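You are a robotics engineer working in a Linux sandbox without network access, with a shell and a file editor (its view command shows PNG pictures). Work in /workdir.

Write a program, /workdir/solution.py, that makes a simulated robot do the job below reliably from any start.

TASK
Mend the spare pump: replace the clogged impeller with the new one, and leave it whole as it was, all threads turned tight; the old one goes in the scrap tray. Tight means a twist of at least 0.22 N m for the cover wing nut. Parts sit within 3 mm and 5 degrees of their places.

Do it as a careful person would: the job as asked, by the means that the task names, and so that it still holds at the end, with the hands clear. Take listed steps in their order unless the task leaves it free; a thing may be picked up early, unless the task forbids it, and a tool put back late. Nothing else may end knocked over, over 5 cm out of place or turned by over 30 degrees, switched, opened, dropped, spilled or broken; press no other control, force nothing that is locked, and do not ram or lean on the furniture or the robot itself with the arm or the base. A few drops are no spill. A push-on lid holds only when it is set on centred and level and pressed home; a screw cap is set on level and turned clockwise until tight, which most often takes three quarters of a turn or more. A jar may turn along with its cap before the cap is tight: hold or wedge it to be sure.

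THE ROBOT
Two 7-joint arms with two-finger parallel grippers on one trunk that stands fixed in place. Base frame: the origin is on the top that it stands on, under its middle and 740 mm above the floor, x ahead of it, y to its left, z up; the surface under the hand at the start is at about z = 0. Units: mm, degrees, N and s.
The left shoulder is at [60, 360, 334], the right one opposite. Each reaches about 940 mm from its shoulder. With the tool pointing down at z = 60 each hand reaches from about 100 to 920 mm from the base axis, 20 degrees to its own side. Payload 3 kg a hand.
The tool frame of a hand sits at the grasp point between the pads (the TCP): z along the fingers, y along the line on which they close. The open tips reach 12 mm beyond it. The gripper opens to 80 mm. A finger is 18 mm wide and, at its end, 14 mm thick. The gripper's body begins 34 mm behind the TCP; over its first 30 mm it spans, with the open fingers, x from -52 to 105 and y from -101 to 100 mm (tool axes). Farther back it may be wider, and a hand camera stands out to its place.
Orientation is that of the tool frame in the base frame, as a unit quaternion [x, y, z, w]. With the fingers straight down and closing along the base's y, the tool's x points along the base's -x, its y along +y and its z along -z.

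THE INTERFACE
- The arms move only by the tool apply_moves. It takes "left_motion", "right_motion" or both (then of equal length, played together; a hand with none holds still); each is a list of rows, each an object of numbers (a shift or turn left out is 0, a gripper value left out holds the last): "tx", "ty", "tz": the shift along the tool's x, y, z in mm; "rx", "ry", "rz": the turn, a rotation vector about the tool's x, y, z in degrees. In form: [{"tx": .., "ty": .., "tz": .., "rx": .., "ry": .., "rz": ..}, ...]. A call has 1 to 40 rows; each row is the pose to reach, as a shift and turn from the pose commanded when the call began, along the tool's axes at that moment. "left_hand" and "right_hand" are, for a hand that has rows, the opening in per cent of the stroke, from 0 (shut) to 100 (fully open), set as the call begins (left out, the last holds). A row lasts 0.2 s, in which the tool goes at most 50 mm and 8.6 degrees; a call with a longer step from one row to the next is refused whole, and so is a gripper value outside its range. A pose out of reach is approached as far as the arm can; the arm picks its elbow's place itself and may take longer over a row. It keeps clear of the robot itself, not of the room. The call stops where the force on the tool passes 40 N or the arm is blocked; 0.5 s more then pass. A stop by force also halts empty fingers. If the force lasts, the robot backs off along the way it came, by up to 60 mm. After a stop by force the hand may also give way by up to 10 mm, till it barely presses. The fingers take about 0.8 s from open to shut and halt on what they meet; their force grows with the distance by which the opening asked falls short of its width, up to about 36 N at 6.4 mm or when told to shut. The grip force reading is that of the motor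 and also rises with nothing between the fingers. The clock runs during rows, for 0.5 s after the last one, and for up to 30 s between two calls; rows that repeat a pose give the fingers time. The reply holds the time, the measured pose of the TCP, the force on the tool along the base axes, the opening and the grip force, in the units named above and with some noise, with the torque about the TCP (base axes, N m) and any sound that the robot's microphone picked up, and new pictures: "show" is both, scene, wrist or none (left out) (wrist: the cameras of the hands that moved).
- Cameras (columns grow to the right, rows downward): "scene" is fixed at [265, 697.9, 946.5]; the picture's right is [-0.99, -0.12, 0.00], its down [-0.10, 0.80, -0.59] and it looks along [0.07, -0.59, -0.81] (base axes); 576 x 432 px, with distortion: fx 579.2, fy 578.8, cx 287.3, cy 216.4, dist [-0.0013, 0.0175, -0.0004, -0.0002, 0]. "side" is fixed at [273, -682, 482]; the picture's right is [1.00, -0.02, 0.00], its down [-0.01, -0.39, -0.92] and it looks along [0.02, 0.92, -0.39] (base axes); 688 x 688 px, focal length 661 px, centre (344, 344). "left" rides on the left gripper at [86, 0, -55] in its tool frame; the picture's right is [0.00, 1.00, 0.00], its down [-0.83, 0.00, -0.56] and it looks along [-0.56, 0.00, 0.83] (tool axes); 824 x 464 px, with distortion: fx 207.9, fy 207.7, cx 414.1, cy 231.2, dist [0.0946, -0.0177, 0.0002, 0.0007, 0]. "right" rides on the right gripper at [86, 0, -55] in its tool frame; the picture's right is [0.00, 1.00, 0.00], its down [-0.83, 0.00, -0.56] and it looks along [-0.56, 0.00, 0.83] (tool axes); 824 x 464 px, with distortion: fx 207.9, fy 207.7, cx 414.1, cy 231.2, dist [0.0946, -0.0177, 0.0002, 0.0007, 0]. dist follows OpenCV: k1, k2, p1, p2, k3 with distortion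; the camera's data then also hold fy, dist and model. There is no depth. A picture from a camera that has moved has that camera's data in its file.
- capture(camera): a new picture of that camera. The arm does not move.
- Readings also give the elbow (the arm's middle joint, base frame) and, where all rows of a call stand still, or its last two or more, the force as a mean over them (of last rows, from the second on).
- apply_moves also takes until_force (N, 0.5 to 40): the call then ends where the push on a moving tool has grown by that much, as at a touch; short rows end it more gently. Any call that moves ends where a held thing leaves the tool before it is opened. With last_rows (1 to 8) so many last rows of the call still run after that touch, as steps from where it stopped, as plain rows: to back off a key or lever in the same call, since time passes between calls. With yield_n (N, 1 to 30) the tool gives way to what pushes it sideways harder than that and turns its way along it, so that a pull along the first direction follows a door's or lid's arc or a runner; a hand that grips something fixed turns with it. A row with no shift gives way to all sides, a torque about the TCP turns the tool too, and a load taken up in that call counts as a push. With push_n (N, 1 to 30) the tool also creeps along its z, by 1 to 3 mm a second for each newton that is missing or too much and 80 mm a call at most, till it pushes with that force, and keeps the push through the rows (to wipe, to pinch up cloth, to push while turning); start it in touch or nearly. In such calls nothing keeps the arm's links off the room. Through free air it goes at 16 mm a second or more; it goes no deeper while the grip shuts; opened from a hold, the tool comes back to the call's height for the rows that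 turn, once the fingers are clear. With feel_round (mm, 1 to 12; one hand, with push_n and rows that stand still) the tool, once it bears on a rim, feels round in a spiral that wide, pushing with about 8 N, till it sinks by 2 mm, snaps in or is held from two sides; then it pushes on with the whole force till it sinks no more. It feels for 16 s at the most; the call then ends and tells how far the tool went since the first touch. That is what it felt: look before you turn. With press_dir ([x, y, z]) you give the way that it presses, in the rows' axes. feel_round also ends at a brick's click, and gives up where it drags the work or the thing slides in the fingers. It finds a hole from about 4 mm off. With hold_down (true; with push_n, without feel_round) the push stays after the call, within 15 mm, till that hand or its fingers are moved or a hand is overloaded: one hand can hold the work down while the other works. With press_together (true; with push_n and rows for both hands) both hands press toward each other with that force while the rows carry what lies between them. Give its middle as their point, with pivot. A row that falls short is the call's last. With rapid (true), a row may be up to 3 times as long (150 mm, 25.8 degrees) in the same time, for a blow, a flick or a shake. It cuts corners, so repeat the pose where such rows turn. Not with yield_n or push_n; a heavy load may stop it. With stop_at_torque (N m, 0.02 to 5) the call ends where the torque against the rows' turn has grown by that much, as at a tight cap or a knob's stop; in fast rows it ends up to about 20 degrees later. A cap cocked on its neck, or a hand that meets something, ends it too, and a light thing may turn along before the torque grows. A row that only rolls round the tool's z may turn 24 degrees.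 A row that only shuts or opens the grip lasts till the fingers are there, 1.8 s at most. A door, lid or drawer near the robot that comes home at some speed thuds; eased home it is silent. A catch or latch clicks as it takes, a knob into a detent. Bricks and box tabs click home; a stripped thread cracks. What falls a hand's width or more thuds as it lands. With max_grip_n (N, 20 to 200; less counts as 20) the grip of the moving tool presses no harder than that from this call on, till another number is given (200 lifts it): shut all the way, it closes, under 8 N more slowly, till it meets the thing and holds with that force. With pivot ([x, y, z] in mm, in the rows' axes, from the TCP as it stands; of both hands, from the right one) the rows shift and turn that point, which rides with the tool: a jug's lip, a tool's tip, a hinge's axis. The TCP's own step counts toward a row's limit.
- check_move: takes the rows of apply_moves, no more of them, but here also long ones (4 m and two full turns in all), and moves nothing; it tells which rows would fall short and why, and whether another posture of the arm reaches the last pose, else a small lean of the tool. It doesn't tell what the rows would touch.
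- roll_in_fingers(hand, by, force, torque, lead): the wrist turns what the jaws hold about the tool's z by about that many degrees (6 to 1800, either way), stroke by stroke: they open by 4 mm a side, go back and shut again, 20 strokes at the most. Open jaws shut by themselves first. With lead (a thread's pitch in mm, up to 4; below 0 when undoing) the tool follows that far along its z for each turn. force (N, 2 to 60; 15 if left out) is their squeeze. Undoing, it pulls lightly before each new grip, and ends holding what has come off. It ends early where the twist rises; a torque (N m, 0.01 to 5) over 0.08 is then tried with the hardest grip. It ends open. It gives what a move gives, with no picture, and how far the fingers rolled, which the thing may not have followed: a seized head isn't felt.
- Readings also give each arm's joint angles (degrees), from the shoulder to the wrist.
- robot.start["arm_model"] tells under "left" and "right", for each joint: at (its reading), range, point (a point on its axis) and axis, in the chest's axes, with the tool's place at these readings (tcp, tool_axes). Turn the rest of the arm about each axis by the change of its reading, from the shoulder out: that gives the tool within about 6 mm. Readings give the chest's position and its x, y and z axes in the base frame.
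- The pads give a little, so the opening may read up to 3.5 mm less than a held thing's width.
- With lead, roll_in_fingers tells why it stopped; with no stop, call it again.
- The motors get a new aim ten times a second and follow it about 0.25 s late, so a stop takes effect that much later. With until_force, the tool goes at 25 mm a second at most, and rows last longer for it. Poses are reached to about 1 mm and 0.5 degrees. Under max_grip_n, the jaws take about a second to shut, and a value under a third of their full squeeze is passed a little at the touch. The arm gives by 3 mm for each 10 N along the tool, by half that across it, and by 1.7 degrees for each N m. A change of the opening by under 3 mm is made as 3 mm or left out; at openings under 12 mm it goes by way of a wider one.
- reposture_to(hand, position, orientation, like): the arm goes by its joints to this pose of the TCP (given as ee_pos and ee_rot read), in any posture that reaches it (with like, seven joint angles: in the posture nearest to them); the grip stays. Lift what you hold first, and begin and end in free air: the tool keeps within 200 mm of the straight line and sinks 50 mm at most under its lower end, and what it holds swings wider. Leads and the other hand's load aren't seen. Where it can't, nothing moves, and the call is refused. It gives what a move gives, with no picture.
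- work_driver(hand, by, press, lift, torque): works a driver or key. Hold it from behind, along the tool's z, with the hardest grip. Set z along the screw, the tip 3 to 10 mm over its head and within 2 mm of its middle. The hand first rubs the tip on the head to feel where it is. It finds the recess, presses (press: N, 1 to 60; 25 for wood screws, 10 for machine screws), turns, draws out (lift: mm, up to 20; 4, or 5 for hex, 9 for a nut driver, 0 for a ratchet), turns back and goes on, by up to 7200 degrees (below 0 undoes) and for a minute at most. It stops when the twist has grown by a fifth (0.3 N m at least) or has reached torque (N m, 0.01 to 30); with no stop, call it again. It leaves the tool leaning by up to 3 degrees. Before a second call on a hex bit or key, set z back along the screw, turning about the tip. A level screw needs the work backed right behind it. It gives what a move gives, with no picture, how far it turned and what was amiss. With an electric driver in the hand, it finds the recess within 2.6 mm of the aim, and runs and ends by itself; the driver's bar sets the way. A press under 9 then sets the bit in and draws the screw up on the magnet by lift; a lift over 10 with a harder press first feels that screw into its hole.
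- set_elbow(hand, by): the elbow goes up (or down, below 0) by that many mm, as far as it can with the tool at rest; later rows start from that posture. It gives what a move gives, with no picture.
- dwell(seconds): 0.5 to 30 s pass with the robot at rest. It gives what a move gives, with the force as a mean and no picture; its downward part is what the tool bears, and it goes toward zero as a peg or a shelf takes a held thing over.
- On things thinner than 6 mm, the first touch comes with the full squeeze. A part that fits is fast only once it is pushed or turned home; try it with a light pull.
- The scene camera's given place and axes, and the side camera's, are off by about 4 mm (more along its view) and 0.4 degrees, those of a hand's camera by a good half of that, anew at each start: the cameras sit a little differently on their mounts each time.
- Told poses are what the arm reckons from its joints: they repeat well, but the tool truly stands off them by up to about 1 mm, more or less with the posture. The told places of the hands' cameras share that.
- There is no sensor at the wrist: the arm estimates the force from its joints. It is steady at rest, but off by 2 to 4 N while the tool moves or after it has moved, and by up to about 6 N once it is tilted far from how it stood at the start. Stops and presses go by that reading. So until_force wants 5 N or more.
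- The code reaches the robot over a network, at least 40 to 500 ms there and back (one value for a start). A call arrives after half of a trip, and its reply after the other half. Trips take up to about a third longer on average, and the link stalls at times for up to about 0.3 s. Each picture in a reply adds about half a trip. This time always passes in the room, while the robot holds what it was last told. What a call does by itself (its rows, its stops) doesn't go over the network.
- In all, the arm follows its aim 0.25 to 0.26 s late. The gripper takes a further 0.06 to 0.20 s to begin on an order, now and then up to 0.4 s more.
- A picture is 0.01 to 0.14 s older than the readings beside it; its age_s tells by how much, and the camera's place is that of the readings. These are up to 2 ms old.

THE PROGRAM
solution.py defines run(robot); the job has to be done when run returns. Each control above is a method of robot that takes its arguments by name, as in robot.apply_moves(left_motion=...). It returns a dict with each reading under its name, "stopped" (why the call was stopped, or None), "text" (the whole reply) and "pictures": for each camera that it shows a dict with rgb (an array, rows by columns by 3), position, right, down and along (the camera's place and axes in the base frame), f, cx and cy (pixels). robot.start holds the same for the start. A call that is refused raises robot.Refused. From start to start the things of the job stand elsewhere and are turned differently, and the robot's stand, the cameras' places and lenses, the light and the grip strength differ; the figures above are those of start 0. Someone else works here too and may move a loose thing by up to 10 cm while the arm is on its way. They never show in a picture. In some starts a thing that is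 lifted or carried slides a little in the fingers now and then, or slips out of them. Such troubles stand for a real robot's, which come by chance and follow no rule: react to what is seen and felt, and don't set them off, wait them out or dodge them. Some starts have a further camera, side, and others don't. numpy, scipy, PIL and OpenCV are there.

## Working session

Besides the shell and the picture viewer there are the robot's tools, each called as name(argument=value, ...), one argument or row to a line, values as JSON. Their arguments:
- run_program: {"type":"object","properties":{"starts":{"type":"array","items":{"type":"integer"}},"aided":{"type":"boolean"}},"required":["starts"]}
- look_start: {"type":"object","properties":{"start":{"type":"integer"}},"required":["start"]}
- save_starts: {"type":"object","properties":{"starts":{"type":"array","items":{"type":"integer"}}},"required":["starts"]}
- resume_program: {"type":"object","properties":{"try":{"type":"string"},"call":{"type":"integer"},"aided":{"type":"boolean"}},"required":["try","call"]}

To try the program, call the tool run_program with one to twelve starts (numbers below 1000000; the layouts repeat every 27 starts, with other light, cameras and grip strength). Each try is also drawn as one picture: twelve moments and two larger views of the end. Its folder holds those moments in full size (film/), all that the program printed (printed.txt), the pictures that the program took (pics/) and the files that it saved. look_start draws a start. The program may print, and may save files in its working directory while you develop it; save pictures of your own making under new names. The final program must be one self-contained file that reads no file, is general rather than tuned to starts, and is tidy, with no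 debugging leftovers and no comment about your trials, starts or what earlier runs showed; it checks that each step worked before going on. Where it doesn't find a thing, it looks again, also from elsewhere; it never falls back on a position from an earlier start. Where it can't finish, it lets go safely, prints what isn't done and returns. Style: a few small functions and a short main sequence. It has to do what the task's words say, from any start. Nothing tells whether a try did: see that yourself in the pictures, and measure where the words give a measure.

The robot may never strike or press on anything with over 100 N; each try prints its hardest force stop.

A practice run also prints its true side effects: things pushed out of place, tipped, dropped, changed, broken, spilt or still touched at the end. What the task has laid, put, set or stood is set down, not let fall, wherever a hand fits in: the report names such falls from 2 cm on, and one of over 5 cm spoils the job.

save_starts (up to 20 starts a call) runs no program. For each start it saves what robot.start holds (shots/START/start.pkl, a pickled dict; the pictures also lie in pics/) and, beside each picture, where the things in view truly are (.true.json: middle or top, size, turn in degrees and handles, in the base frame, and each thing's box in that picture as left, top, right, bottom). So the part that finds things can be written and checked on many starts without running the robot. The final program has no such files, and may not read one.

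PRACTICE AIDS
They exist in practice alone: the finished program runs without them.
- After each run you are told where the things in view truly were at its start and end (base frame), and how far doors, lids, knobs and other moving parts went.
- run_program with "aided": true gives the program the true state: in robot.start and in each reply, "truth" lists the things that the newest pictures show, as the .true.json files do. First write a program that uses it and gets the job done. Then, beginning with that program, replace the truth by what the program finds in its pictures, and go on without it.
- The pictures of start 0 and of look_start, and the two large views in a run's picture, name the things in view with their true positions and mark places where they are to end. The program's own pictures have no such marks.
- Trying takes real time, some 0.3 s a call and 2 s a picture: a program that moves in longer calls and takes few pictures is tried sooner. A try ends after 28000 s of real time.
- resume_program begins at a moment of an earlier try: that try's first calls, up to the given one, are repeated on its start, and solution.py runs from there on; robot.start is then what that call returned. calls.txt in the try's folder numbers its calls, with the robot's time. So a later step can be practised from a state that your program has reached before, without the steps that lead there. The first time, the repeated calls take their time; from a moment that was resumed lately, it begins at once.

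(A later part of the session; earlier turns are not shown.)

```bash
cd /workdir && cat src/a_vision.py
```

```text
"""Mends the spare pump: takes it apart, swaps the impeller and builds it up again.

Every part is a small solid model whose edges are fitted to the pictures of a hand camera.
Lengths are in mm and angles in degrees, in the base frame; a yaw turns anticlockwise seen from above.
"""
from functools import cached_property

import cv2
import numpy as np
from scipy import ndimage
from scipy.spatial.transform import Rotation


# ---------------------------------------------------------------- solids

def spin(vector):
    """The rotation matrix of a rotation vector."""
    return Rotation.from_rotvec(vector, degrees=True).as_matrix()


def turn(yaw):
    return spin([0, 0, yaw])


def attitude(yaw, lean=0):
    """Axes of a hand that leans round the line on which its fingers close."""
    return turn(yaw) @ spin([0, lean, 0])


def up(z):
    return np.array([0.0, 0.0, z])


def fold(angle, near, period):
    """The angle, shifted by whole periods to lie nearest to another."""
    return near + (angle - near + period / 2) % period - period / 2


def grid(*ranges):
    """All combinations of the values, along a last axis."""
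    return np.stack(np.meshgrid(*ranges, indexing='ij'), -1).astype(float)


def line(a, b):
    """Points along a straight edge."""
    return np.linspace(a, b, int(np.clip(np.linalg.norm(b - a) / 2, 1, 25)) + 1)


class Tube:
    """Upright cylinder, hollow if it has a bore. Only sharp solids have edges to look for."""

    def __init__(self, radius, z0, z1, bore=0.0, at=(0, 0), sharp=True):
        self.radius, self.z0, self.z1, self.bore, self.sharp = radius, z0, z1, bore, sharp
        self.at = np.array([*at, 0.0])

    def holds(self, points, margin):
        r = np.hypot(points[..., 0] - self.at[0], points[..., 1] - self.at[1])
        return ((r < self.radius + margin) & (r >= self.bore - margin * (self.bore > 0))
                & (points[..., 2] > self.z0 - margin) & (points[..., 2] < self.z1 + margin))

    def edges(self, eye):
        curves = []
        for r in filter(None, (self.radius, self.bore)):
            a = np.linspace(0, 2 * np.pi, int(np.clip(3 * r, 20, 90)))
            curves += [self.at + up(z) + r * np.c_[np.cos(a), np.sin(a), 0 * a] for z in (self.z0, self.z1)]
        x, y, _ = eye - self.at
        if np.hypot(x, y) > 1.2 * self.radius:
            for a in np.arctan2(y, x) + np.arccos(self.radius / np.hypot(x, y)) * np.array([-1, 1]):
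                foot = self.at + self.radius * np.array([np.cos(a), np.sin(a), 0])
                curves.append(line(foot + up(self.z0), foot + up(self.z1)))
        return curves


class Plate:
    """Convex outline (x, z; anticlockwise), thickened along y and turned about the origin."""

    def __init__(self, outline, y, yaw=0, sharp=True):
        self.outline, self.y, self.axes, self.sharp = np.array(outline, float), sorted(y), turn(yaw), sharp
        sides = np.roll(self.outline, -1, 0) - self.outline
        self.out = sides[:, ::-1] * [1, -1] / np.linalg.norm(sides, axis=1, keepdims=True)

    def holds(self, points, margin):
        p = points @ self.axes
        inside = (p[..., 1] > self.y[0] - margin) & (p[..., 1] < self.y[1] + margin)
        inside[inside] = (p[inside][:, ::2] @ self.out.T < (self.outline * self.out).sum(1) + margin).all(1)
        return inside

    def edges(self, eye):
        front, back = (np.insert(self.outline, 1, y, axis=1) @ self.axes.T for y in self.y)
        pairs = [*zip(front, back), *zip(front, np.roll(front, 1, 0)), *zip(back, np.roll(back, 1, 0))]
        return [line(a, b) for a, b in pairs]


def box(x, y, z, yaw=0, sharp=True):
    return Plate([(x[0], z[0]), (x[1], z[0]), (x[1], z[1]), (x[0], z[1])], y, yaw, sharp)


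class Thing:
    """Solids at a pose."""

    def __init__(self, shape, pos=(0, 0, 0), axes=np.eye(3)):
        self.shape, self.pos, self.axes = shape, np.array(pos, float), axes

    @property
    def yaw(self):
        return np.degrees(np.arctan2(self.axes[1, 0], self.axes[0, 0]))

    @property
    def tilt(self):
        return np.degrees(np.arccos(np.clip(self.axes[2, 2], -1, 1)))

    def world(self, points):
        return points @ self.axes.T + self.pos

    def local(self, points):
        return (points - self.pos) @ self.axes

    def holds(self, points, margin=0.0):
        """Which points lie inside the thing, or within the margin round it."""
        local = self.local(points)
        return np.any([solid.holds(local, margin) for solid in self.shape], 0)

    def outline(self):
        """Points along all its edges, seen or not."""
        return self.world(np.vstack([curve for solid in self.shape if solid.sharp for curve in solid.edges(up(1))]))

    def edges(self, view, others):
        """Middles and directions of the pieces of edge that the view can see, in the thing's frame."""
        points, ways = [], []
        for solid in filter(lambda s: s.sharp, self.shape):
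            curves = solid.edges(self.local(view.eye))
            middle = np.vstack([(c[1:] + c[:-1]) / 2 for c in curves])
            way = np.vstack([np.diff(c, axis=0) for c in curves])
            free = ~np.any([s.holds(middle, 0.3) & (s is not solid) for s in self.shape], 0)
            points.append(middle[free])
            ways.append(way[free] / np.linalg.norm(way[free], axis=1, keepdims=True))
        points, ways = np.vstack(points), np.vstack(ways)
        world = self.world(points)
        rays = world[:, None] + (view.eye - world)[:, None] * np.linspace(0.06, 0.9, 50)[:, None] ** 2
        keep = view.sees(world) & ~self.holds(rays, -0.25).any(1)
        for other in (view.hand, *others):
            keep[keep] = ~other.holds(rays[keep], 1.0).any(1)
        return points[keep], ways[keep]


def fingers(gap):
    """The fingers at an opening, in the hand's frame: upright at the grasp point, with the camera toward -x."""
    return [box((-10, 10), (side * (gap / 2 + inner), side * (gap / 2 + outer)), z) for side in (1, -1)
            for inner, outer, z in ((0, 15, (-12, 8)), (0, 22, (8, 18)), (4, 29, (18, 34)))]


PALM = [box((-32, 32), (-102, 102), (34, 150))]
BRACKETS = [box((-108, -32), (-18, 18), (34, 110)), box((32, 54), (-30, 30), (40, 110))]


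# ---------------------------------------------------------------- seeing

def sample(image, uv):
    """The image's values at these pixel places, and 0 outside it."""
    flat = uv.reshape(-1, 2).astype(np.float32)
    values = cv2.remap(image, np.resize(flat, (len(flat) // 1000 + 1, 1000, 2)), None, cv2.INTER_LINEAR)
    return values.reshape(-1, *image.shape[2:])[:len(flat)].reshape(uv.shape[:-1] + image.shape[2:])


class Camera:
    """What is learnt about a hand camera: how far it sits off its told pose, and how it shows the bench."""

    def __init__(self):
        self.mount, self.wood = np.zeros(6), None


class View:
    """A picture from a hand camera, with the hand as it stood."""

    def __init__(self, picture, camera, hand):
        self.picture, self.camera, self.hand = picture, camera, hand
        self.told = np.array([picture[k] for k in ('right', 'down', 'along')])
        self.image = cv2.GaussianBlur(picture['rgb'].astype(np.float32) / 255, (0, 0), 0.6)
        if camera.wood is None:
            bench = grid(range(100, 500, 10), range(-350, 350, 10), [0])
            camera.wood = np.median(sample(self.image, self.project(bench[self.sees(bench)])), 0)

    @property
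    def eye(self):
        return self.picture['position'] + self.camera.mount[:3] @ self.told

    def local(self, points):
        return (points - self.eye) @ (spin(self.camera.mount[3:]) @ self.told).T

    def project(self, points):
        """The pixel places of points, through the lens."""
        p, lens = self.local(points), self.picture
        x, y = (p[..., k] / np.maximum(p[..., 2], 1) for k in (0, 1))
        k1, k2, p1, p2, k3 = lens['dist']
        r2 = np.minimum(x * x + y * y, 4.5)
        gain = 1 + r2 * (k1 + r2 * (k2 + r2 * k3))
        return np.stack([lens['cx'] + lens['f'] * (x * gain + 2 * p1 * x * y + p2 * (r2 + 2 * x * x)),
                         lens['cy'] + lens['fy'] * (y * gain + 2 * p2 * x * y + p1 * (r2 + 2 * y * y))], -1)

    def sees(self, points):
        uv = self.project(points)
        return ((uv > 4) & (uv < np.array(self.image.shape[1::-1]) - 5)).all(-1) & (self.local(points)[..., 2] > 20)

    @cached_property
    def colours(self):
        """Masks of the colours that matter, judged against the bench's wood."""
        red, light, blue = np.moveaxis(np.log((self.image + 0.02) / (self.camera.wood + 0.02)), -1, 0)
        red, blue = red - light, blue - light
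        rough = cv2.blur(np.abs(light - cv2.blur(light, (7, 7))), (9, 9)) > 0.04
        masks = {'wood': (np.abs(red) < 0.11) & (np.abs(blue) < 0.12) & (light > -0.9) & (light < 0.35),
                 'teal': (red < -0.3) & (blue > 0.1), 'red': red > 0.35, 'brass': (blue < -0.14) & (red < 0.3),
                 'black': (light < -0.7) & (blue > 0.13) & (red > -0.32),
                 'mud': (red > 0.02) & (red < 0.25) & (np.abs(blue) < 0.14) & rough}
        return {name: mask.astype(np.float32) for name, mask in masks.items()}

    @cached_property
    def unhidden(self):
        """Mask of all that the hand itself doesn't hide."""
        mask = np.ones(self.image.shape[:2], np.float32)
        for solid in self.hand.shape:
            points = Thing([solid], self.hand.pos, self.hand.axes).outline()
            uv = self.project(points[self.local(points)[:, 2] > 20])
            cv2.fillConvexPoly(mask, cv2.convexHull(uv.astype(np.int32)), 0)
        return cv2.erode(mask, np.ones((9, 9)))

    def shows(self, colour, points):
        """For each point: whether it shows the colour, and whether it is in sight at all."""
        uv = self.project(points)
        seen = sample(self.unhidden, uv) * (self.local(points)[..., 2] > 20)
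        return sample(self.colours[colour], uv) * seen, seen


def normals(view, points, ways):
    """The directions in the picture across pieces of edge."""
    along = view.project(points + 0.5 * ways) - view.project(points)
    return along[:, ::-1] * [1, -1] / (np.linalg.norm(along, axis=1, keepdims=True) + 1e-9)


def slide(thing, view, others, span):
    """Shifts the thing over its top to where its edges meet the strongest ones in the picture."""
    points, ways = thing.edges(view, others)
    if len(points):
        points, shifts = thing.world(points), grid(*[np.linspace(-span, span, 19)] * 2, [0]).reshape(-1, 3)
        uv, normal = view.project(points + shifts[:, None]), normals(view, points, ways @ thing.axes.T)
        slope = np.linalg.norm(sample(view.image, uv + normal) - sample(view.image, uv - normal), axis=-1)
        thing.pos = thing.pos + shifts[np.sqrt(slope).mean(1).argmax()]


def match(view, points, ways, reach):
    """For each piece of edge: where the picture has an edge near it, across which way, and how clear."""
    uv, normal = view.project(points), normals(view, points, ways)
    along = normal[:, ::-1] * [-1, 1]
    steps = np.arange(-2 * reach - 1.5, 2 * reach + 1.6, 0.5)
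    strip = uv[:, None] + steps[:, None] * normal[:, None]
    profile = sum(sample(view.image, strip + k * along[:, None]) for k in (-1, 0, 1)) / 3
    slope = np.linalg.norm(profile[:, 2:] - profile[:, :-2], axis=-1)
    left, mid, right = slope[:, :-2], slope[:, 1:-1], slope[:, 2:]
    merit = np.sqrt(mid) * ((mid >= left) & (mid > right)) * np.exp(-0.5 * (steps[2:-2] / reach) ** 2)
    best = np.arange(len(uv)), merit.argmax(1)
    bend = np.minimum(left[best] - 2 * mid[best] + right[best], -1e-6)
    offset = steps[2:-2][best[1]] + 0.25 * np.clip((left[best] - right[best]) / bend, -1, 1)
    clear = np.clip((mid[best] / np.sqrt(profile.mean((1, 2)) + 1e-3) - 0.012) / 0.04, 0, 1) * (merit[best] > 0)
    return uv + offset[:, None] * normal, normal, clear


def fit(thing, views, slack, others=(), frame=np.eye(3), reaches=(4, 2, 1.2, 1), calibrate=False):
    """Moves the thing till its edges lie on those in the views, and returns the share of them that do.

    slack tells how freely it shifts along and turns about the axes of the frame; up to 0.1 it is only play,
    which counts for the score and is then taken back.
    """
    pos, axes, camera = thing.pos, thing.axes, views[0].camera
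    x = np.r_[np.zeros(6), camera.mount if calibrate else []]
    sigma = np.maximum(np.r_[slack, 2.5, 2.5, 5, 0.25, 0.25, 0.25][:len(x)], 0.003)

    def place(x):
        thing.pos, thing.axes = pos + frame @ x[:3], spin(frame @ x[3:6]) @ axes
        if calibrate:
            camera.mount = x[6:]

    def misses(x):
        place(x)
        return np.concatenate([((v.project(thing.world(p)) - uv) * normal).sum(1) for v, p, uv, normal, _ in found])

    for reach in reaches:
        place(x)
        pieces = [(view, *thing.edges(view, others)) for view in views]
        found = [(v, p, *match(v, thing.world(p), w @ thing.axes.T, reach)) for v, p, w in pieces if len(p) > 8]
        if not found:
            return 0.0
        clear = np.concatenate([f[-1] for f in found])
        for scale in (1.0, 0.5, 0.5):
            miss = misses(x)
            weight = np.sqrt(clear / (1 + (miss / (scale * reach)) ** 2))
            slopes = np.array([(misses(x + 0.01 * e) - miss) / 0.01 for e in np.eye(len(x))]).T
            x = x - np.linalg.lstsq(np.vstack([slopes * weight[:, None], np.diag(1 / sigma)]),
                                    np.r_[miss * weight, x / sigma], rcond=None)[0]
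    score = np.mean(clear * (np.abs(misses(x)) < 1.0))
    place(x * (sigma > 0.1))
    return score


def blobs(views, part, count=4):
    """The likeliest places on the bench for a part: patches of its colour and size with wood round them."""
    points = grid(np.arange(-40, 680, 2.5), np.arange(-640, 640, 2.5), [part.level])[:, :, 0]
    shown, seen = np.sum([view.shows(part.colour, points) for view in views], 0)
    share = shown / np.maximum(seen, 1)
    wood = np.max([view.shows('wood', points)[0] for view in views], 0)
    size = part.radius / 2.5
    heat = ndimage.gaussian_filter(share, 0.55 * size) - ndimage.gaussian_filter(share, 1.25 * size)
    peaks = heat == ndimage.maximum_filter(heat, int(2 * size) + 3)
    heat *= ndimage.gaussian_filter(wood, 1.5 * size + 8) ** 2
    peaks &= heat > 0.015
    return points[peaks][np.argsort(-heat[peaks])[:count]] - up(part.level)


def footprint(view, colour, place, height):
    """Middle, yaw and sides (the long one first) of a box of this colour and height at a place."""
    points = place + grid(range(-130, 131, 2), range(-130, 131, 2), [0])[:, :, 0]
    foot, top = (ndimage.binary_fill_holes(view.shows(colour, points + up(z))[0] > 0.5) for z in (0, height))
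    labels = ndimage.label(foot & top)[0]
    (x, y), sides, yaw = cv2.minAreaRect(points[labels == labels[65, 65]][:, :2].astype(np.float32))
    return np.array([x, y, 0]), yaw + 90 * (sides[1] > sides[0]), np.sort(sides)[::-1]


class Room:
    """Whatever stands on the bench: all space through which no view has seen the wood or the red tray."""
    CELL, CORNER, SIZE = 6, np.array([-60, -660, 9]), np.array([135, 221, 24])

    def __init__(self):
        self.cells = self.CORNER + self.CELL * grid(*map(range, self.SIZE))
        self.filled = np.ones(self.SIZE, bool)
        self.on_bench, self.from_tall = np.ones(self.SIZE[1], bool), np.zeros(self.SIZE[:2])

    def carve(self, view):
        """Frees the cells behind which the view shows the bench or the tray."""
        cells = self.cells[self.filled]
        self.filled[self.filled] = view.shows('wood', cells)[0] + view.shows('red', cells)[0] < 0.7

    def survey(self, pump):
        """Takes any wide thing ahead of the robot, but for the pump, to be tall and to lean back."""
        foot, places = ndimage.binary_closing(self.filled[..., 0], iterations=2), self.cells[:, :, 0, :2]
        self.on_bench = ndimage.binary_opening(~foot, np.ones((20, 10))).any(0)
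        foot &= self.on_bench & (places[..., 0] > 300) & (np.linalg.norm(places - pump.pos[:2], axis=-1) > 110)
        tall = np.logical_or.accumulate(ndimage.binary_opening(foot, np.ones((10, 10))), 0)
        tall[-1] = True
        self.from_tall = ndimage.distance_transform_edt(~tall)

    def read(self, field, points):
        index = np.moveaxis((points - self.CORNER) / self.CELL, -1, 0)
        return self.CELL * ndimage.map_coordinates(field, index[:field.ndim], order=1, mode='nearest')

    def is_low(self, start, end):
        """Whether these ways of the hand keep away from all that is taller than the pump."""
        return self.read(self.from_tall, np.linspace(start, end, 12)).min(0) > 125

    def distances(self, things, spare):
        """A function that tells how far points lie from all that stands there, with these things and but for one.

        Filled cells that are high up count only over or near something that stands on the bench.
        """
        filled, low = ndimage.binary_opening(self.filled, np.ones((2, 2, 1))), self.cells[..., 2] < 75
        filled &= low | ndimage.binary_dilation(filled[..., 0] & self.on_bench, iterations=8)[..., None]
        filled = ndimage.binary_propagation(filled & low, mask=filled)
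        filled[self.from_tall < 2] = True
        if spare.host == 'bench':
            filled[np.linalg.norm(self.cells[:, :, 0, :2] - spare.pos[:2], axis=-1) < spare.radius + 12] = False
        for thing in things:
            index = np.round((thing.outline() - self.CORNER) / self.CELL).astype(int)
            filled[tuple(np.clip(index, 0, self.SIZE - 1).T)] = True
        filled = np.logical_or.accumulate(filled[..., ::-1], 2)[..., ::-1]
        field = ndimage.distance_transform_edt(~filled) - ndimage.distance_transform_edt(filled) - 0.5
        return lambda points: self.read(field, points)
```

```bash
cd /workdir && cat dev/hook.py dev/toss.py dev/drop.py lg.sh mv.sh ts.sh; ls runs | tail -40
```

```text
# ================= development hook (not part of the final program)
import pickle, json, time, traceback, sys, os
np.set_printoptions(suppress=True, precision=1, linewidth=250)
_LOG = open('log.txt', 'w'); _S = dict(n=0, truth=[], pic=0, views=[])
def log(*a): print(*a, file=_LOG, flush=True)
def _who():
    names = [f.name for f in traceback.extract_stack()[:-2] if f.name not in ('play', 'call', '<module>', 'run', '_run', '_run_code', '_run_module_as_main', '_brefit', 'attempt', '_dplay', 'wrapped', '<lambda>', '<listcomp>')]
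    return '>'.join(names[-3:])
def _watch(truth, hand):
    now, count = {}, {}
    for t in truth:
        k = count[t['name']] = count.get(t['name'], 0) + 1
        c = np.array(t.get('centre', t.get('top')), float)
        now[t['name'], k] = (c, t.get('yaw', 0), t.get('tilt', 0), hand.local(c), t.get('yaw', 0) - hand.yaw, t.get('foot_top_z'))
    for key, b in now.items():
        a = _S.setdefault('was', {}).setdefault(key, b)
        world = np.linalg.norm(a[0] - b[0]) > 2.5 or abs(fold(a[1] - b[1], 0, 360)) > 4 or abs(a[2] - b[2]) > 2
        inhand = np.linalg.norm(a[3] - b[3]) > 2.0 or abs(fold(a[4] - b[4], 0, 360)) > 3 or abs(a[2] - b[2]) > 2
        if world and inhand and not ('crank' in _who() and b[2] < 2 and np.linalg.norm((a[0] - b[0])[:2]) < 2 and 'nut' in key[0]):
            log(f"      MOVED {key[0]} {a[0]} y{a[1]:.0f} t{a[2]} -> {b[0]} y{b[1]:.0f} t{b[2]} z{b[5]} | hand {a[3]} y{fold(a[4],0,360):.0f} -> {b[3]} y{fold(b[4],0,360):.0f}")
        _S['was'][key] = b
class _Robot:
    def __init__(s, r): s.r, s.start, s.Refused = r, r.start, r.Refused
    def __getattr__(s, name):
        def call(**kw):
            res = getattr(s.r, name)(**kw); _S['n'] += 1
            if name == 'check_move':
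                if 'every row' not in res['text']: log('   check', res['text'].split('(row')[1][:70])
                return res
            side = kw.get('hand') or ('left' if 'left_motion' in kw else 'right')
            if res.get('truth') is not None and res.get('pictures'): _S['truth'] = res['truth']
            if side + '_ee_pos' not in res: return res
            g = lambda k: res[side + '_' + k]
            h = Thing([], axes=Rotation.from_quat(g('ee_rot')).as_matrix() @ FLIP)
            extra = [l[:160] for l in res['text'].split('\n') if l and not l.startswith(('left_', 'right_', 'chest', 'time_s', 'right joints allow', 'left joints allow', 'Picture', 'picture'))]
            extra = [l.replace('the force on the tool changed by as much as was asked', 'TOUCH').split('; the commanded')[0] for l in extra]
            log(f"#{_S['n']} {res['time_s']:.1f} {_who()} p={g('ee_pos')} y={h.yaw:.1f} t={h.tilt:.1f} F={g('force')} Mz={g('moment')[2]} gap={g('finger_gap')}", extra or '')
            if res.get('truth') is not None and _S.get('watch', True):
                _watch(s.r.check_move(**{side + '_motion': [{'tx': 0.0}]})['truth'], Thing([], g('ee_pos'), h.axes))
            for cam, p in (res.get('pictures') or {}).items():
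                _S['pic'] += 1
                b = _S.get('bench')
                _S['views'].append(dict(n=_S['n'], cam=cam, ee_pos=g('ee_pos'), ee_rot=g('ee_rot'), gap=g('finger_gap'), truth=res.get('truth'), who=_who(),
                    meta={k: v for k, v in p.items() if k != 'rgb'}, mount=b.arm.camera.mount.copy() if b and b.arm else np.zeros(6), wood=b.arm.camera.wood if b and b.arm else None))
            return res
        return call
_NAMES = {'pump': 'pump cover', 'scrap tray': 'scrap', 'cover': 'pump cover', 'wing nut': 'cover wing nut'}
def _truth(part):
    c = [t for t in _S['truth'] if t['name'] == _NAMES.get(part.name, part.name)]
    if not c or (part.name == 'pump' and part.shape is not CLOSED_PUMP): return ''
    t = min(c, key=lambda t: np.linalg.norm(np.array(t.get('centre', t.get('top'))[:2]) - part.pos[:2]))
    p = np.r_[t.get('centre', t.get('top'))[:2], t.get('foot_top_z', [0])[0] - 80 * (part.name == 'pump')]
    off = {'pump': 90, 'cover': 90}.get(part.name, 21.8 if 'imp' in part.name else 0)
    e = part.pos - p
    return f"err={e} eyaw={fold(part.yaw - t['yaw'] - off, 0, part.period or 1):.0f} tilt={t.get('tilt')}" + (' !!' if np.abs(e).max() > 2.5 or t.get('tilt', 0) > 2 else '')
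_refit = Bench.refit
def _brefit(s, part, view, slack=ON_A_TOP, trials=(), least=GOOD):
    _S['q'] = None
    q = _refit(s, part, view, slack, trials, least)
    log(f"      FIT {part.name} q={_S['q']:.2f}{'' if q else ' POOR'} n={len(trials)} at {part.pos} yaw={part.yaw:.1f} tilt={part.tilt:.1f}", _truth(part))
    return q
Bench.refit = _brefit
_best = best_pose
def best_pose(bench, part, choices, sweeps=()):
    r = _best(bench, part, choices, sweeps)
    t = Thing([], axes=r[1]); log(f"      POSE {part.name} clear={clearances(bench, part, [r])[0]:.0f} yaw={t.yaw:.0f} tilt={t.tilt:.0f} at {r[0]}")
    return r
_fit = fit
def fit(thing, views, *a, **k):
    q = _S['q'] = _fit(thing, views, *a, **k)
    if k.get('calibrate'): log(f'      CAL q={q:.2f}', np.round(views[0].camera.mount, 2).tolist())
    return q
_print = print
def print(*a, **k):
    if 'file' not in k: _print('      SAY', *a, file=_LOG, flush=True)
    _print(*a, **k)
_init = Bench.__init__
def _binit(s, robot): _init(s, robot); _S['bench'] = s
Bench.__init__ = _binit
_run = run
def run(robot):
    t0 = time.process_time()
    try: _run(_Robot(robot))
    except Exception:
        log(traceback.format_exc()); print('FAILED', traceback.format_exc()[-400:])
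    pickle.dump(_S['views'], open('views.pkl', 'wb'))
    log('END cpu', round(time.process_time() - t0))

# ---- deliberate tosses of a nut and the cap
def _toss(bench, part):
    arm, rng = bench.arm, _S['rng']
    fetch_straight(bench, part)
    room = bench.room_for(part)
    spots = grid(range(200, 540, 20), range(-400, 401, 20), [0]).reshape(-1, 3)
    spots = spots[(room(spots) > 45) & (room(spots + up(60)) > 60) & (np.abs(np.linalg.norm(spots - arm.shoulder, axis=1) - 500) < 150)]
    for _ in range(60):
        spot = spots[rng.integers(len(spots))]
        axes = attitude(arm.inward + rng.uniform(-60, 120) * np.sign(arm.inward), rng.uniform(60, 75))
        pos = spot + up(75)
        if clearances(bench, part, [(pos, axes)])[0] > 12 and bench.room.is_low(pos, pos + 200 * axes[:, 2]) and arm.reaches((spot + up(LOW), axes), (pos, axes)): break
    else: raise Trouble('no toss')
    bench.travel(pos, axes)
    arm.grip(60); arm.grip(60); arm.go(pos + up(110))
    part.pos, bench.held = spot, None
    bench.settle(part, None)
    log(f'      TOSS {part.name} at {spot}')
_hole = by_its_hole
def _invert(bench, part):
    global by_its_hole
    bench.seek(part)
    if 45 < part.tilt < 135:
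        try: pick_up(bench, part)
        except Trouble: regroup(bench); pick_up(bench, part)
        bench.grasp = Thing([], bench.grasp.world(up(15.6)), bench.grasp.axes @ spin([180, 0, 0]))
        arm = bench.arm; here = arm.hand
        arm.go(here.pos + up(40))
        lean = -np.degrees(np.arcsin(here.axes[2, 0]))
        yaw = Thing([], axes=here.axes @ spin([0, -lean, 0])).yaw
        arm.go(here.pos + up(40), attitude(yaw, -45 if lean < 0 else 0)) if 0 else None
    log('      INVERTED')
def _stand(bench, part):
    fetch_straight(bench, part); lay_aside(bench); log(f'      STOOD {part.name}')
def _run(robot):
    bench = Bench(robot); _S['rng'] = np.random.default_rng(int(abs(robot.start['pictures']['scene']['position'][0]) * 1000))
    for step in [(choose_arm,), (measure_pump,), (find, bench.tray), (find, bench.new), (remove, bench.nuts[0]), (remove, bench.nuts[1]), (remove, bench.cover), (remove, bench.cap)]:
        if not attempt(bench, *step): return
    ok = {bench.cap: True, bench.nuts[0]: True}
    for k in range(3):
        for part in ok:
            if ok[part] and attempt(bench, _toss, part):
                ok[part] = attempt(bench, _stand, part)
                if not ok[part]: print('GAVE UP', part.name); attempt(bench, withdraw)

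# ---- forced drops
_play = Arm.play
def _dplay(s, rows, gap=None, **o):
    b = _S['bench']
    if 'rng' not in _S:
        _S['rng'] = np.random.default_rng(int(abs(s.robot.start['pictures']['scene']['position'][0]) * 1000)); _S['due'] = _S['rng'].exponential(_RATE)
    moving = np.linalg.norm(rows[-1][:3]) > 5
    if b.held and b.held.host == 'hand' and moving and 'put_on>push' not in _who() + '>' and 'start_thread>push' not in _who() and 'regroup' not in _who():
        if _S['due'] < len(rows):
            k = int(_S['due']) + 1; _S['due'] = _S['rng'].exponential(_RATE)
            if _play(s, rows[:k], gap, **o): return s.state['stopped']
            log(f'      DROP {b.held.name} in {_who()} from hand {s.hand.pos} rel pump {b.pump.local(s.hand.pos)}')
            _play(s, [np.zeros(6)] * 3, b.held.width + 8); _play(s, [np.r_[0, 0, -1., 0, 0, 0]] * 3)
            if s.hand.pos[2] < 170: _play(s, [np.r_[0, 0, -35., 0, 0, 0]])
            _play(s, [np.zeros(6)], 0)
            raise Trouble('a part slipped out of the fingers')
        _S['due'] -= len(rows)
    return _play(s, rows, gap, **o)
Arm.play = _dplay
_RATE = 60
#!/bin/bash
# lg.sh run from to : compact log
awk -v a=${2:-0} -v b=${3:-99999} '/^#/{n=substr($1,2)+0} n>=a&&n<=b' runs/$1/log.txt | sed -E "s/ t=0\.[0-9]//; s/ tilt=0(\.[0-9])?( |$)/ /g; s/\(right hand\)|\(left hand\)//; s/stopped in row/row/; s/, /,/g; s/ +/ /g" | cut -c1-${W:-170}
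#!/bin/bash
# mv.sh run : unexpected movements with the call before
awk '/^#/{last=$1" "$2" "$3} /MOVED/{print last, $0}' runs/$1/log.txt | sed -E 's/ +/ /g; s/\. / /g; s/\.\]/]/g; s/\[ /[/g; s/MOVED //; s/cover wing //; s/pump cover/cover/; s/ impeller//; s/\.0//g' | grep -v "scrap \[" | cut -c1-${W:-210}
#!/bin/bash
# compact story of a toss run
awk '/^#/{n=$1} /TOSS|STOOD|SAY|POSE|MOVED/{if(/TOSS/)on=1; if(on)print n,$0}' runs/$1/log.txt | sed -E 's/\| hand.*//; s/ +/ /g; s/\. / /g; s/\.\]/]/g; s/\[ /[/g; s/(cover )?wing //g; s/shaft //g; s/ z\[.*//; s/MOVED (.*) \[.*-> /-> \1 /; s/SAY Trouble: the/!!/' | cut -c1-${W:-90}
029_start128
029_start129
029_start130
029_start131
030_start122
031_start120
031_start122
031_start124
031_start126
031_start132
031_start133
031_start134
031_start135
031_start136
031_start137
031_start138
031_start139
032_start200
032_start201
032_start202
032_start203
032_start204
032_start205
032_start206
032_start207
032_start208
032_start209
032_start210
032_start211
033_start140
033_start141
033_start142
033_start143
034_start143
035_start140
035_start142
035_start143
035_start144
035_start145
035_start146
```

```bash
cd /workdir && ./ts.sh 035_start146 | tail -32; grep -n "SAY" runs/035_start146/log.txt | head -30; tail -5 runs/035_start146/printed.txt
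```

```text
225:      SAY Trouble: the shaft cap is not where it was
273:      SAY Trouble: no toss
277:      SAY Trouble: no toss
280:      SAY Trouble: no toss
283:      SAY Trouble: no toss
286:      SAY Trouble: no toss
289:      SAY Trouble: no toss
292:      SAY Trouble: no toss
306:      SAY Trouble: the fingers don't get round the wing nut
320:      SAY Trouble: stopped in row 4 (right hand): the force on the tool changed by as much as was asked; the commanded pose now lies on the row's line, as far along as the tool got
369:      SAY Trouble: no toss
373:      SAY Trouble: no toss
376:      SAY Trouble: no toss
379:      SAY Trouble: no toss
382:      SAY Trouble: no toss
385:      SAY Trouble: no toss
398:      SAY Trouble: the shaft cap is not where it was
473:      SAY Trouble: the fingers don't get round the shaft cap
523:      SAY Trouble: the fingers don't get round the shaft cap
605:      SAY Trouble: the shaft cap lies the other way round
644:      SAY Trouble: the right arm can't reach [280. -59. 190.]
664:      SAY Trouble: no toss
668:      SAY Trouble: no toss
671:      SAY Trouble: no toss
684:      SAY Trouble: stopped in row 4 (right hand): the force on the tool changed by as much as was asked; the commanded pose now lies on the row's line, as far along as the tool got
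696:      SAY Trouble: stopped in row 7 (right hand): the force on the tool changed by as much as was asked; the commanded pose now lies on the row's line, as far along as the tool got
707:      SAY Trouble: stopped in row 7 (right hand): the force on the tool changed by as much as was asked; the commanded pose now lies on the row's line, as far along as the tool got
715:      SAY Trouble: stopped in row 4 (right hand): the force on the tool changed by as much as was asked; the commanded pose now lies on the row's line, as far along as the tool got
724:      SAY Trouble: stopped in row 7 (right hand): the force on the tool changed by as much as was asked; the commanded pose now lies on the row's line, as far along as the tool got
734:      SAY Trouble: stopped in row 4 (right hand): the force on the tool changed by as much as was asked; the commanded pose now lies on the row's line, as far along as the tool got
Trouble: stopped in row 7 (right hand): the force on the tool changed by as much as was asked; the commanded pose now lies on the row's line, as far along as the tool got
Trouble: stopped in row 4 (right hand): the force on the tool changed by as much as was asked; the commanded pose now lies on the row's line, as far along as the tool got
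Trouble: stopped in row 7 (right hand): the force on the tool changed by as much as was asked; the commanded pose now lies on the row's line, as far along as the tool got
Trouble: stopped in row 4 (right hand): the force on the tool changed by as much as was asked; the commanded pose now lies on the row's line, as far along as the tool got
Trouble: stopped in row 7 (right hand): the force on the tool changed by as much as was asked; the commanded pose now lies on the row's line, as far along as the tool got
```

```bash
cd /workdir && sed -n 668,760p runs/035_start146/log.txt | sed -E "s/ t=0\.[0-9]//; s/\(right hand\)|\(left hand\)//; s/stopped in row/row/; s/, /,/g; s/ +/ /g" | cut -c1-190; ls runs/035_start146/ runs/035_start146/film
```

```text
 SAY Trouble: no toss
#564 1082.2 regroup>grip p=[273.6,-65.3,180.5] y=4.5 F=[-0.2,0.2,-1.6] Mz=-0.08 gap=19.9 ['stops so far: 1,the hardest at 40 N']
#565 1083.2 regroup>go p=[273.6,-65.3,180.5] y=4.5 F=[-0.2,0.2,-1.7] Mz=-0.06 gap=19.9 ['stops so far: 1,the hardest at 40 N']
 SAY Trouble: no toss
#568 1092.5 inspect>travel>go p=[293.1,6.1,312.9] y=90.0 F=[-0.5,0.2,-2.3] Mz=-0.11 gap=19.9 ['stops so far: 1,the hardest at 40 N']
#569 1093.5 inspect>look>look p=[293.0,6.1,313.1] y=89.8 F=[-0.3,0.5,-2.4] Mz=-0.1 gap=19.9 ['stops so far: 1,the hardest at 40 N']
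 FIT wing nut q=0.53 POOR n=20 at [293.6 5.7 0. ] yaw=-91.5 tilt=22.3 err=[-65.4 -72.3 6. ] eyaw=-21 tilt=90 !!
 FIT wing nut q=0.72 n=96 at [347.6 73. 8.4] yaw=-70.4 tilt=90.0 err=[-11.4 -5. 14.4] eyaw=-0 tilt=90 !!
#571 1097.9 inspect>travel>go p=[348.3,73.2,313.1] y=90.4 F=[-1.7,-0.3,-1.0] Mz=-0.08 gap=19.9 ['stops so far: 1,the hardest at 40 N']
#572 1098.9 inspect>look>look p=[347.9,72.9,313.1] y=90.4 F=[-1.6,-0.3,-0.9] Mz=-0.08 gap=19.9 ['stops so far: 1,the hardest at 40 N']
 FIT wing nut q=0.85 n=0 at [348.1 73.5 8.4] yaw=-70.6 tilt=90.0 err=[-10.9 -4.5 14.4] eyaw=-1 tilt=90 !!
 POSE wing nut clear=-14 yaw=19 tilt=22 at [360.6 77.9 15.1]
#574 1102.2 close_on>travel>go p=[360.2,78.2,179.5] y=19.4 t=22.1 F=[0.8,-1.3,1.7] Mz=-0.21 gap=48.0 ['heard: thud','stops so far: 1,the hardest at 40 N']
 MOVED shaft cap [348. 74. 308.] y40 t0 -> [222. 88. 18.] y-135 t90 z[5.0,31.0] | hand [ 1.1 -0.1 -5.1] y-50 -> [ -57.1 55. -197.5] y-154
 MOVED cover wing nut [359. 78. 8.] y-70 t90 -> [367. 77. 7.] y-64 t119 z[-6.0,20.0] | hand [ 4.6 -10.7 -305.1] y-160 -> [ 70.5 -3.5 -157.6] y-83
#575 1108.7 close_on>travel>go p=[362.4,75.4,48.8] y=19.7 t=22.1 F=[2.8,-2.5,2.8] Mz=-0.2 gap=47.6 ['stops so far: 1,the hardest at 40 N','row 4 : TOUCH']
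 SAY Trouble: row 4 : the force on the tool changed by as much as was asked; the commanded pose now lies on the row's line,as far along as the tool got
#576 1110.3 regroup>grip p=[361.6,77.1,49.4] y=19.2 t=22.1 F=[4.0,-0.3,2.4] Mz=-0.4 gap=0.0 ['stops so far: 1,the hardest at 40 N']
#577 1111.8 regroup>go p=[360.2,77.9,179.5] y=20.1 t=21.9 F=[1.5,-1.7,0.3] Mz=-0.19 gap=0.0 ['stops so far: 1,the hardest at 40 N']
#580 1114.9 inspect>travel>go p=[348.3,73.4,189.2] y=89.8 F=[1.4,-0.2,0.3] Mz=-0.11 gap=0.0 ['stops so far: 1,the hardest at 40 N']
#581 1115.8 inspect>look>look p=[348.5,73.5,189.4] y=89.7 F=[1.6,-0.3,0.3] Mz=-0.08 gap=0.0 ['stops so far: 1,the hardest at 40 N']
 FIT wing nut q=0.54 POOR n=0 at [348.1 73.5 8.4] yaw=-70.6 tilt=90.0 err=[-18.9 -3.5 14.4] eyaw=-7 tilt=119 !!
 FIT wing nut q=0.57 POOR n=61 at [348.1 73.5 8.4] yaw=-70.6 tilt=90.0 err=[-18.9 -3.5 14.4] eyaw=-7 tilt=119 !!
 FIT wing nut q=0.82 n=289 at [358.5 73. 12.5] yaw=-63.6 tilt=119.0 err=[-8.5 -4. 18.5] eyaw=0 tilt=119 !!
 POSE wing nut clear=-16 yaw=26 tilt=12 at [368.2 77.8 14. ]
#583 1126.2 close_on>travel>go p=[347.9,73.3,300.7] y=90.2 F=[0.4,0.9,-1.0] Mz=-0.12 gap=0.0 ['stops so far: 1,the hardest at 40 N']
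#584 1128.8 close_on>travel>go p=[368.7,77.4,299.3] y=26.3 t=11.8 F=[0.2,-0.8,-0.7] Mz=-0.19 gap=47.6 ['stops so far: 1,the hardest at 40 N']
#585 1140.0 close_on>travel>go p=[368.4,78.0,50.5] y=26.6 t=12.2 F=[0.3,-1.0,1.5] Mz=-0.24 gap=47.6 ['stops so far: 1,the hardest at 40 N','row 7 : TOUCH']
 SAY Trouble: row 7 : the force on the tool changed by as much as was asked; the commanded pose now lies on the row's line,as far along as the tool got
#586 1141.6 regroup>go p=[367.4,79.3,180.7] y=26.5 t=12.0 F=[0.7,1.1,-1.6] Mz=-0.13 gap=47.6 ['stops so far: 1,the hardest at 40 N']
#589 1143.2 inspect>travel>go p=[367.2,78.8,299.7] y=26.4 t=12.4 F=[0.0,0.7,-1.6] Mz=-0.1 gap=47.6 ['stops so far: 1,the hardest at 40 N']
#590 1145.8 inspect>travel>go p=[358.3,73.6,299.1] y=90.3 F=[0.4,1.0,-0.4] Mz=-0.17 gap=47.6 ['stops so far: 1,the hardest at 40 N']
#591 1147.2 inspect>travel>go p=[358.5,73.7,190.7] y=89.6 F=[-0.2,-0.2,-1.0] Mz=-0.22 gap=47.6 ['stops so far: 1,the hardest at 40 N']
#592 1148.2 inspect>look>look p=[358.4,73.4,190.7] y=89.6 F=[-0.3,-0.2,-0.8] Mz=-0.23 gap=47.6 ['stops so far: 1,the hardest at 40 N']
 FIT wing nut q=0.88 n=0 at [358.2 72.8 12.5] yaw=-63.6 tilt=119.0 err=[-8.8 -4.2 18.5] eyaw=0 tilt=119 !!
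 POSE wing nut clear=-16 yaw=26 tilt=12 at [367.9 77.7 14. ]
#594 1150.2 close_on>travel>go p=[358.4,73.2,299.7] y=90.2 F=[-0.6,0.5,-1.4] Mz=-0.13 gap=47.6 ['stops so far: 1,the hardest at 40 N']
#595 1152.8 close_on>travel>go p=[368.3,77.8,300.0] y=26.3 t=11.7 F=[-0.4,-0.5,-0.3] Mz=-0.17 gap=47.6 ['stops so far: 1,the hardest at 40 N']
#596 1164.0 close_on>travel>go p=[368.1,77.6,51.0] y=26.5 t=12.0 F=[0.8,-1.0,0.6] Mz=-0.24 gap=47.6 ['stops so far: 1,the hardest at 40 N','row 7 : TOUCH']
 SAY Trouble: row 7 : the force on the tool changed by as much as was asked; the commanded pose now lies on the row's line,as far along as the tool got
#597 1165.5 regroup>go p=[367.0,77.6,180.2] y=26.5 t=12.1 F=[0.5,0.6,0.0] Mz=-0.03 gap=47.6 ['stops so far: 1,the hardest at 40 N']
#600 1168.4 inspect>travel>go p=[358.8,73.8,189.6] y=90.2 F=[0.0,0.2,-0.4] Mz=-0.09 gap=47.6 ['stops so far: 1,the hardest at 40 N']
#601 1169.3 inspect>look>look p=[358.7,73.8,189.5] y=90.0 F=[0.0,0.3,-0.3] Mz=-0.08 gap=47.6 ['stops so far: 1,the hardest at 40 N']
 FIT wing nut q=0.81 n=0 at [358.4 72.8 12.5] yaw=-63.7 tilt=119.0 err=[-8.6 -4.2 18.5] eyaw=0 tilt=119 !!
 POSE wing nut clear=-25 yaw=-154 tilt=0 at [367. 77. 12.5]
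#603 1173.6 close_on>travel>go p=[367.5,77.2,180.6] y=-153.7 F=[-0.4,0.3,0.9] Mz=-0.07 gap=47.6 ['stops so far: 1,the hardest at 40 N']
#604 1180.0 close_on>travel>go p=[366.9,76.9,50.0] y=-153.9 F=[0.6,0.5,0.1] Mz=-0.03 gap=47.6 ['stops so far: 1,the hardest at 40 N','row 4 : TOUCH']
 SAY Trouble: row 4 : the force on the tool changed by as much as was asked; the commanded pose now lies on the row's line,as far along as the tool got
#605 1181.6 regroup>go p=[365.8,77.5,179.9] y=-153.9 F=[0.2,-0.4,-0.2] Mz=-0.15 gap=47.6 ['stops so far: 1,the hardest at 40 N']
#608 1185.6 inspect>travel>go p=[358.2,72.6,189.9] y=89.8 F=[1.4,0.5,-0.3] Mz=-0.05 gap=47.6 ['stops so far: 1,the hardest at 40 N']
#609 1186.6 inspect>look>look p=[358.1,72.7,189.7] y=90.1 F=[1.4,0.6,-0.3] Mz=-0.07 gap=47.6 ['stops so far: 1,the hardest at 40 N']
 FIT wing nut q=0.84 n=0 at [358.1 72.9 12.5] yaw=-64.3 tilt=119.0 err=[-8.9 -4.1 18.5] eyaw=-0 tilt=119 !!
 POSE wing nut clear=-16 yaw=26 tilt=12 at [367.9 77.6 14. ]
#611 1188.7 close_on>travel>go p=[358.5,73.0,300.7] y=90.2 F=[-0.4,0.0,-0.2] Mz=-0.04 gap=47.6 ['stops so far: 1,the hardest at 40 N']
#612 1191.3 close_on>travel>go p=[368.1,77.3,299.8] y=25.3 t=12.3 F=[0.4,-0.5,1.0] Mz=-0.14 gap=47.6 ['stops so far: 1,the hardest at 40 N']
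#613 1202.5 close_on>travel>go p=[368.9,78.1,50.1] y=26.1 t=11.8 F=[2.1,-1.3,1.0] Mz=-0.17 gap=47.6 ['stops so far: 1,the hardest at 40 N','row 7 : TOUCH']
 SAY Trouble: row 7 : the force on the tool changed by as much as was asked; the commanded pose now lies on the row's line,as far along as the tool got
#614 1204.0 regroup>go p=[368.0,79.3,180.1] y=25.8 t=11.7 F=[0.4,0.7,0.0] Mz=-0.09 gap=47.6 ['stops so far: 1,the hardest at 40 N']
#617 1205.6 inspect>travel>go p=[368.2,79.6,299.7] y=26.0 t=11.8 F=[1.4,-0.6,0.8] Mz=-0.21 gap=47.6 ['stops so far: 1,the hardest at 40 N']
#618 1208.2 inspect>travel>go p=[357.8,73.3,299.8] y=90.3 F=[0.7,1.7,-0.1] Mz=-0.09 gap=47.6 ['stops so far: 1,the hardest at 40 N']
#619 1209.5 inspect>travel>go p=[358.1,73.4,189.8] y=89.6 F=[0.5,1.0,1.1] Mz=-0.11 gap=47.6 ['stops so far: 1,the hardest at 40 N']
#620 1210.5 inspect>look>look p=[357.9,73.3,189.8] y=89.6 F=[0.5,0.6,1.1] Mz=-0.12 gap=47.6 ['stops so far: 1,the hardest at 40 N']
 FIT wing nut q=0.83 n=0 at [358.2 72.8 12.5] yaw=-64.4 tilt=119.0 err=[-8.8 -4.2 18.5] eyaw=-0 tilt=119 !!
 POSE wing nut clear=-25 yaw=-154 tilt=0 at [366.9 76.9 12.5]
#622 1214.8 close_on>travel>go p=[367.1,76.8,180.4] y=-154.1 F=[-0.2,0.2,0.4] Mz=-0.02 gap=47.6 ['stops so far: 1,the hardest at 40 N']
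#623 1221.2 close_on>travel>go p=[366.8,76.9,50.2] y=-154.3 F=[0.7,-1.2,2.2] Mz=-0.11 gap=47.6 ['stops so far: 1,the hardest at 40 N','row 4 : TOUCH']
 SAY Trouble: row 4 : the force on the tool changed by as much as was asked; the commanded pose now lies on the row's line,as far along as the tool got
#624 1222.8 regroup>go p=[366.0,77.4,179.9] y=-154.5 F=[-1.0,0.9,-0.4] Mz=-0.03 gap=47.6 ['stops so far: 1,the hardest at 40 N']
#627 1226.8 inspect>travel>go p=[358.4,73.5,189.7] y=89.8 F=[1.4,0.0,-0.1] Mz=-0.11 gap=47.6 ['stops so far: 1,the hardest at 40 N']
#628 1227.8 inspect>look>look p=[358.6,73.3,189.5] y=90.2 F=[1.5,0.1,-0.2] Mz=-0.13 gap=47.6 ['stops so far: 1,the hardest at 40 N']
 FIT wing nut q=0.84 n=0 at [358.1 73. 12.5] yaw=-64.6 tilt=119.0 err=[-8.9 -4. 18.5] eyaw=-1 tilt=119 !!
 POSE wing nut clear=-16 yaw=25 tilt=12 at [367.9 77.7 14. ]
#630 1229.7 close_on>travel>go p=[358.1,72.8,300.2] y=90.0 F=[0.8,0.8,-0.6] Mz=-0.16 gap=47.6 ['stops so far: 1,the hardest at 40 N']
#631 1232.2 close_on>travel>go p=[368.4,78.0,300.6] y=25.2 t=12.2 F=[0.3,-0.5,-0.7] Mz=-0.12 gap=47.6 ['stops so far: 1,the hardest at 40 N']
#632 1243.5 close_on>travel>go p=[368.6,77.6,50.5] y=25.4 t=12.0 F=[0.6,-0.5,2.3] Mz=-0.17 gap=47.6 ['stops so far: 1,the hardest at 40 N','row 7 : TOUCH']
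 SAY Trouble: row 7 : the force on the tool changed by as much as was asked; the commanded pose now lies on the row's line,as far along as the tool got
#633 1245.2 regroup>go p=[368.0,77.6,180.0] y=25.3 t=12.0 F=[0.0,-0.2,-0.5] Mz=-0.21 gap=47.6 ['stops so far: 1,the hardest at 40 N']
#636 1247.0 inspect>travel>go p=[367.7,78.1,299.5] y=25.3 t=12.0 F=[1.3,-0.3,-0.4] Mz=-0.03 gap=47.6 ['stops so far: 1,the hardest at 40 N']
#637 1249.6 inspect>travel>go p=[358.5,72.9,300.0] y=90.4 F=[-0.9,1.6,0.1] Mz=-0.08 gap=47.6 ['stops so far: 1,the hardest at 40 N']
#638 1251.0 inspect>travel>go p=[357.9,73.8,190.5] y=89.7 F=[0.3,0.3,-0.4] Mz=-0.13 gap=47.6 ['stops so far: 1,the hardest at 40 N']
#639 1251.9 inspect>look>look p=[357.9,73.9,190.0] y=89.7 F=[0.3,0.3,-0.9] Mz=-0.13 gap=47.6 ['stops so far: 1,the hardest at 40 N']
 FIT wing nut q=0.86 n=0 at [358.3 72.9 12.5] yaw=-63.7 tilt=119.0 err=[-8.7 -4.1 18.5] eyaw=0 tilt=119 !!
 POSE wing nut clear=-25 yaw=-154 tilt=0 at [367. 77.2 12.5]
#641 1256.2 close_on>travel>go p=[367.0,76.5,180.0] y=-153.6 F=[-1.3,-0.5,0.5] Mz=-0.21 gap=47.6 ['stops so far: 1,the hardest at 40 N']
#642 1262.5 close_on>travel>go p=[367.4,77.1,50.6] y=-153.7 F=[0.1,-0.7,0.8] Mz=-0.16 gap=47.6 ['stops so far: 2,the hardest at 40 N','row 4 : the force on the tool passed its limit at 40 N 
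 SAY Trouble: row 4 : the force on the tool passed its limit at 40 N (the readings are from after the stop); the commanded pose is now the measured one
#644 1264.9 inspect>travel>go p=[367.0,76.4,300.2] y=-153.7 F=[-0.5,1.3,-1.5] Mz=-0.04 gap=47.6 ['stops so far: 2,the hardest at 40 N']
#645 1268.7 inspect>travel>go p=[362.7,76.4,299.7] y=89.6 F=[0.3,0.5,-1.0] Mz=-0.08 gap=47.6 ['stops so far: 2,the hardest at 40 N']
#646 1270.0 inspect>travel>go p=[362.1,75.4,189.4] y=90.2 F=[0.0,0.9,1.0] Mz=-0.09 gap=47.6 ['stops so far: 2,the hardest at 40 N']
#647 1271.0 inspect>look>look p=[362.4,75.3,189.6] y=90.2 F=[-0.4,0.5,0.3] Mz=-0.13 gap=47.6 ['stops so far: 2,the hardest at 40 N']
 FIT shaft cap q=0.69 n=4 at [224.2 85.4 0. ] yaw=15.7 tilt=0.0 err=[ 2.2 -2.6 -5. ] eyaw=-0 tilt=90 !!
 FIT shaft cap q=0.91 n=96 at [216.9 -21.6 10.3] yaw=-176.4 tilt=90.0 err=[ -5.1 -109.6 5.3] eyaw=-0 tilt=90 !!
#649 1274.1 inspect>travel>go p=[216.6,-22.6,190.1] y=90.2 F=[0.1,1.2,-0.2] Mz=-0.04 gap=47.6 ['stops so far: 2,the hardest at 40 N']
runs/035_start146/:
calls.txt
film
film.png
log.txt
pics
printed.txt
solution.py
views.pkl

runs/035_start146/film:
00_0s.png
01_43s.png
02_77s.png
03_161s.png
04_238s.png
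05_373s.png
06_528s.png
07_777s.png
08_908s.png
09_1125s.png
10_1317s.png
11_1542s.png
```

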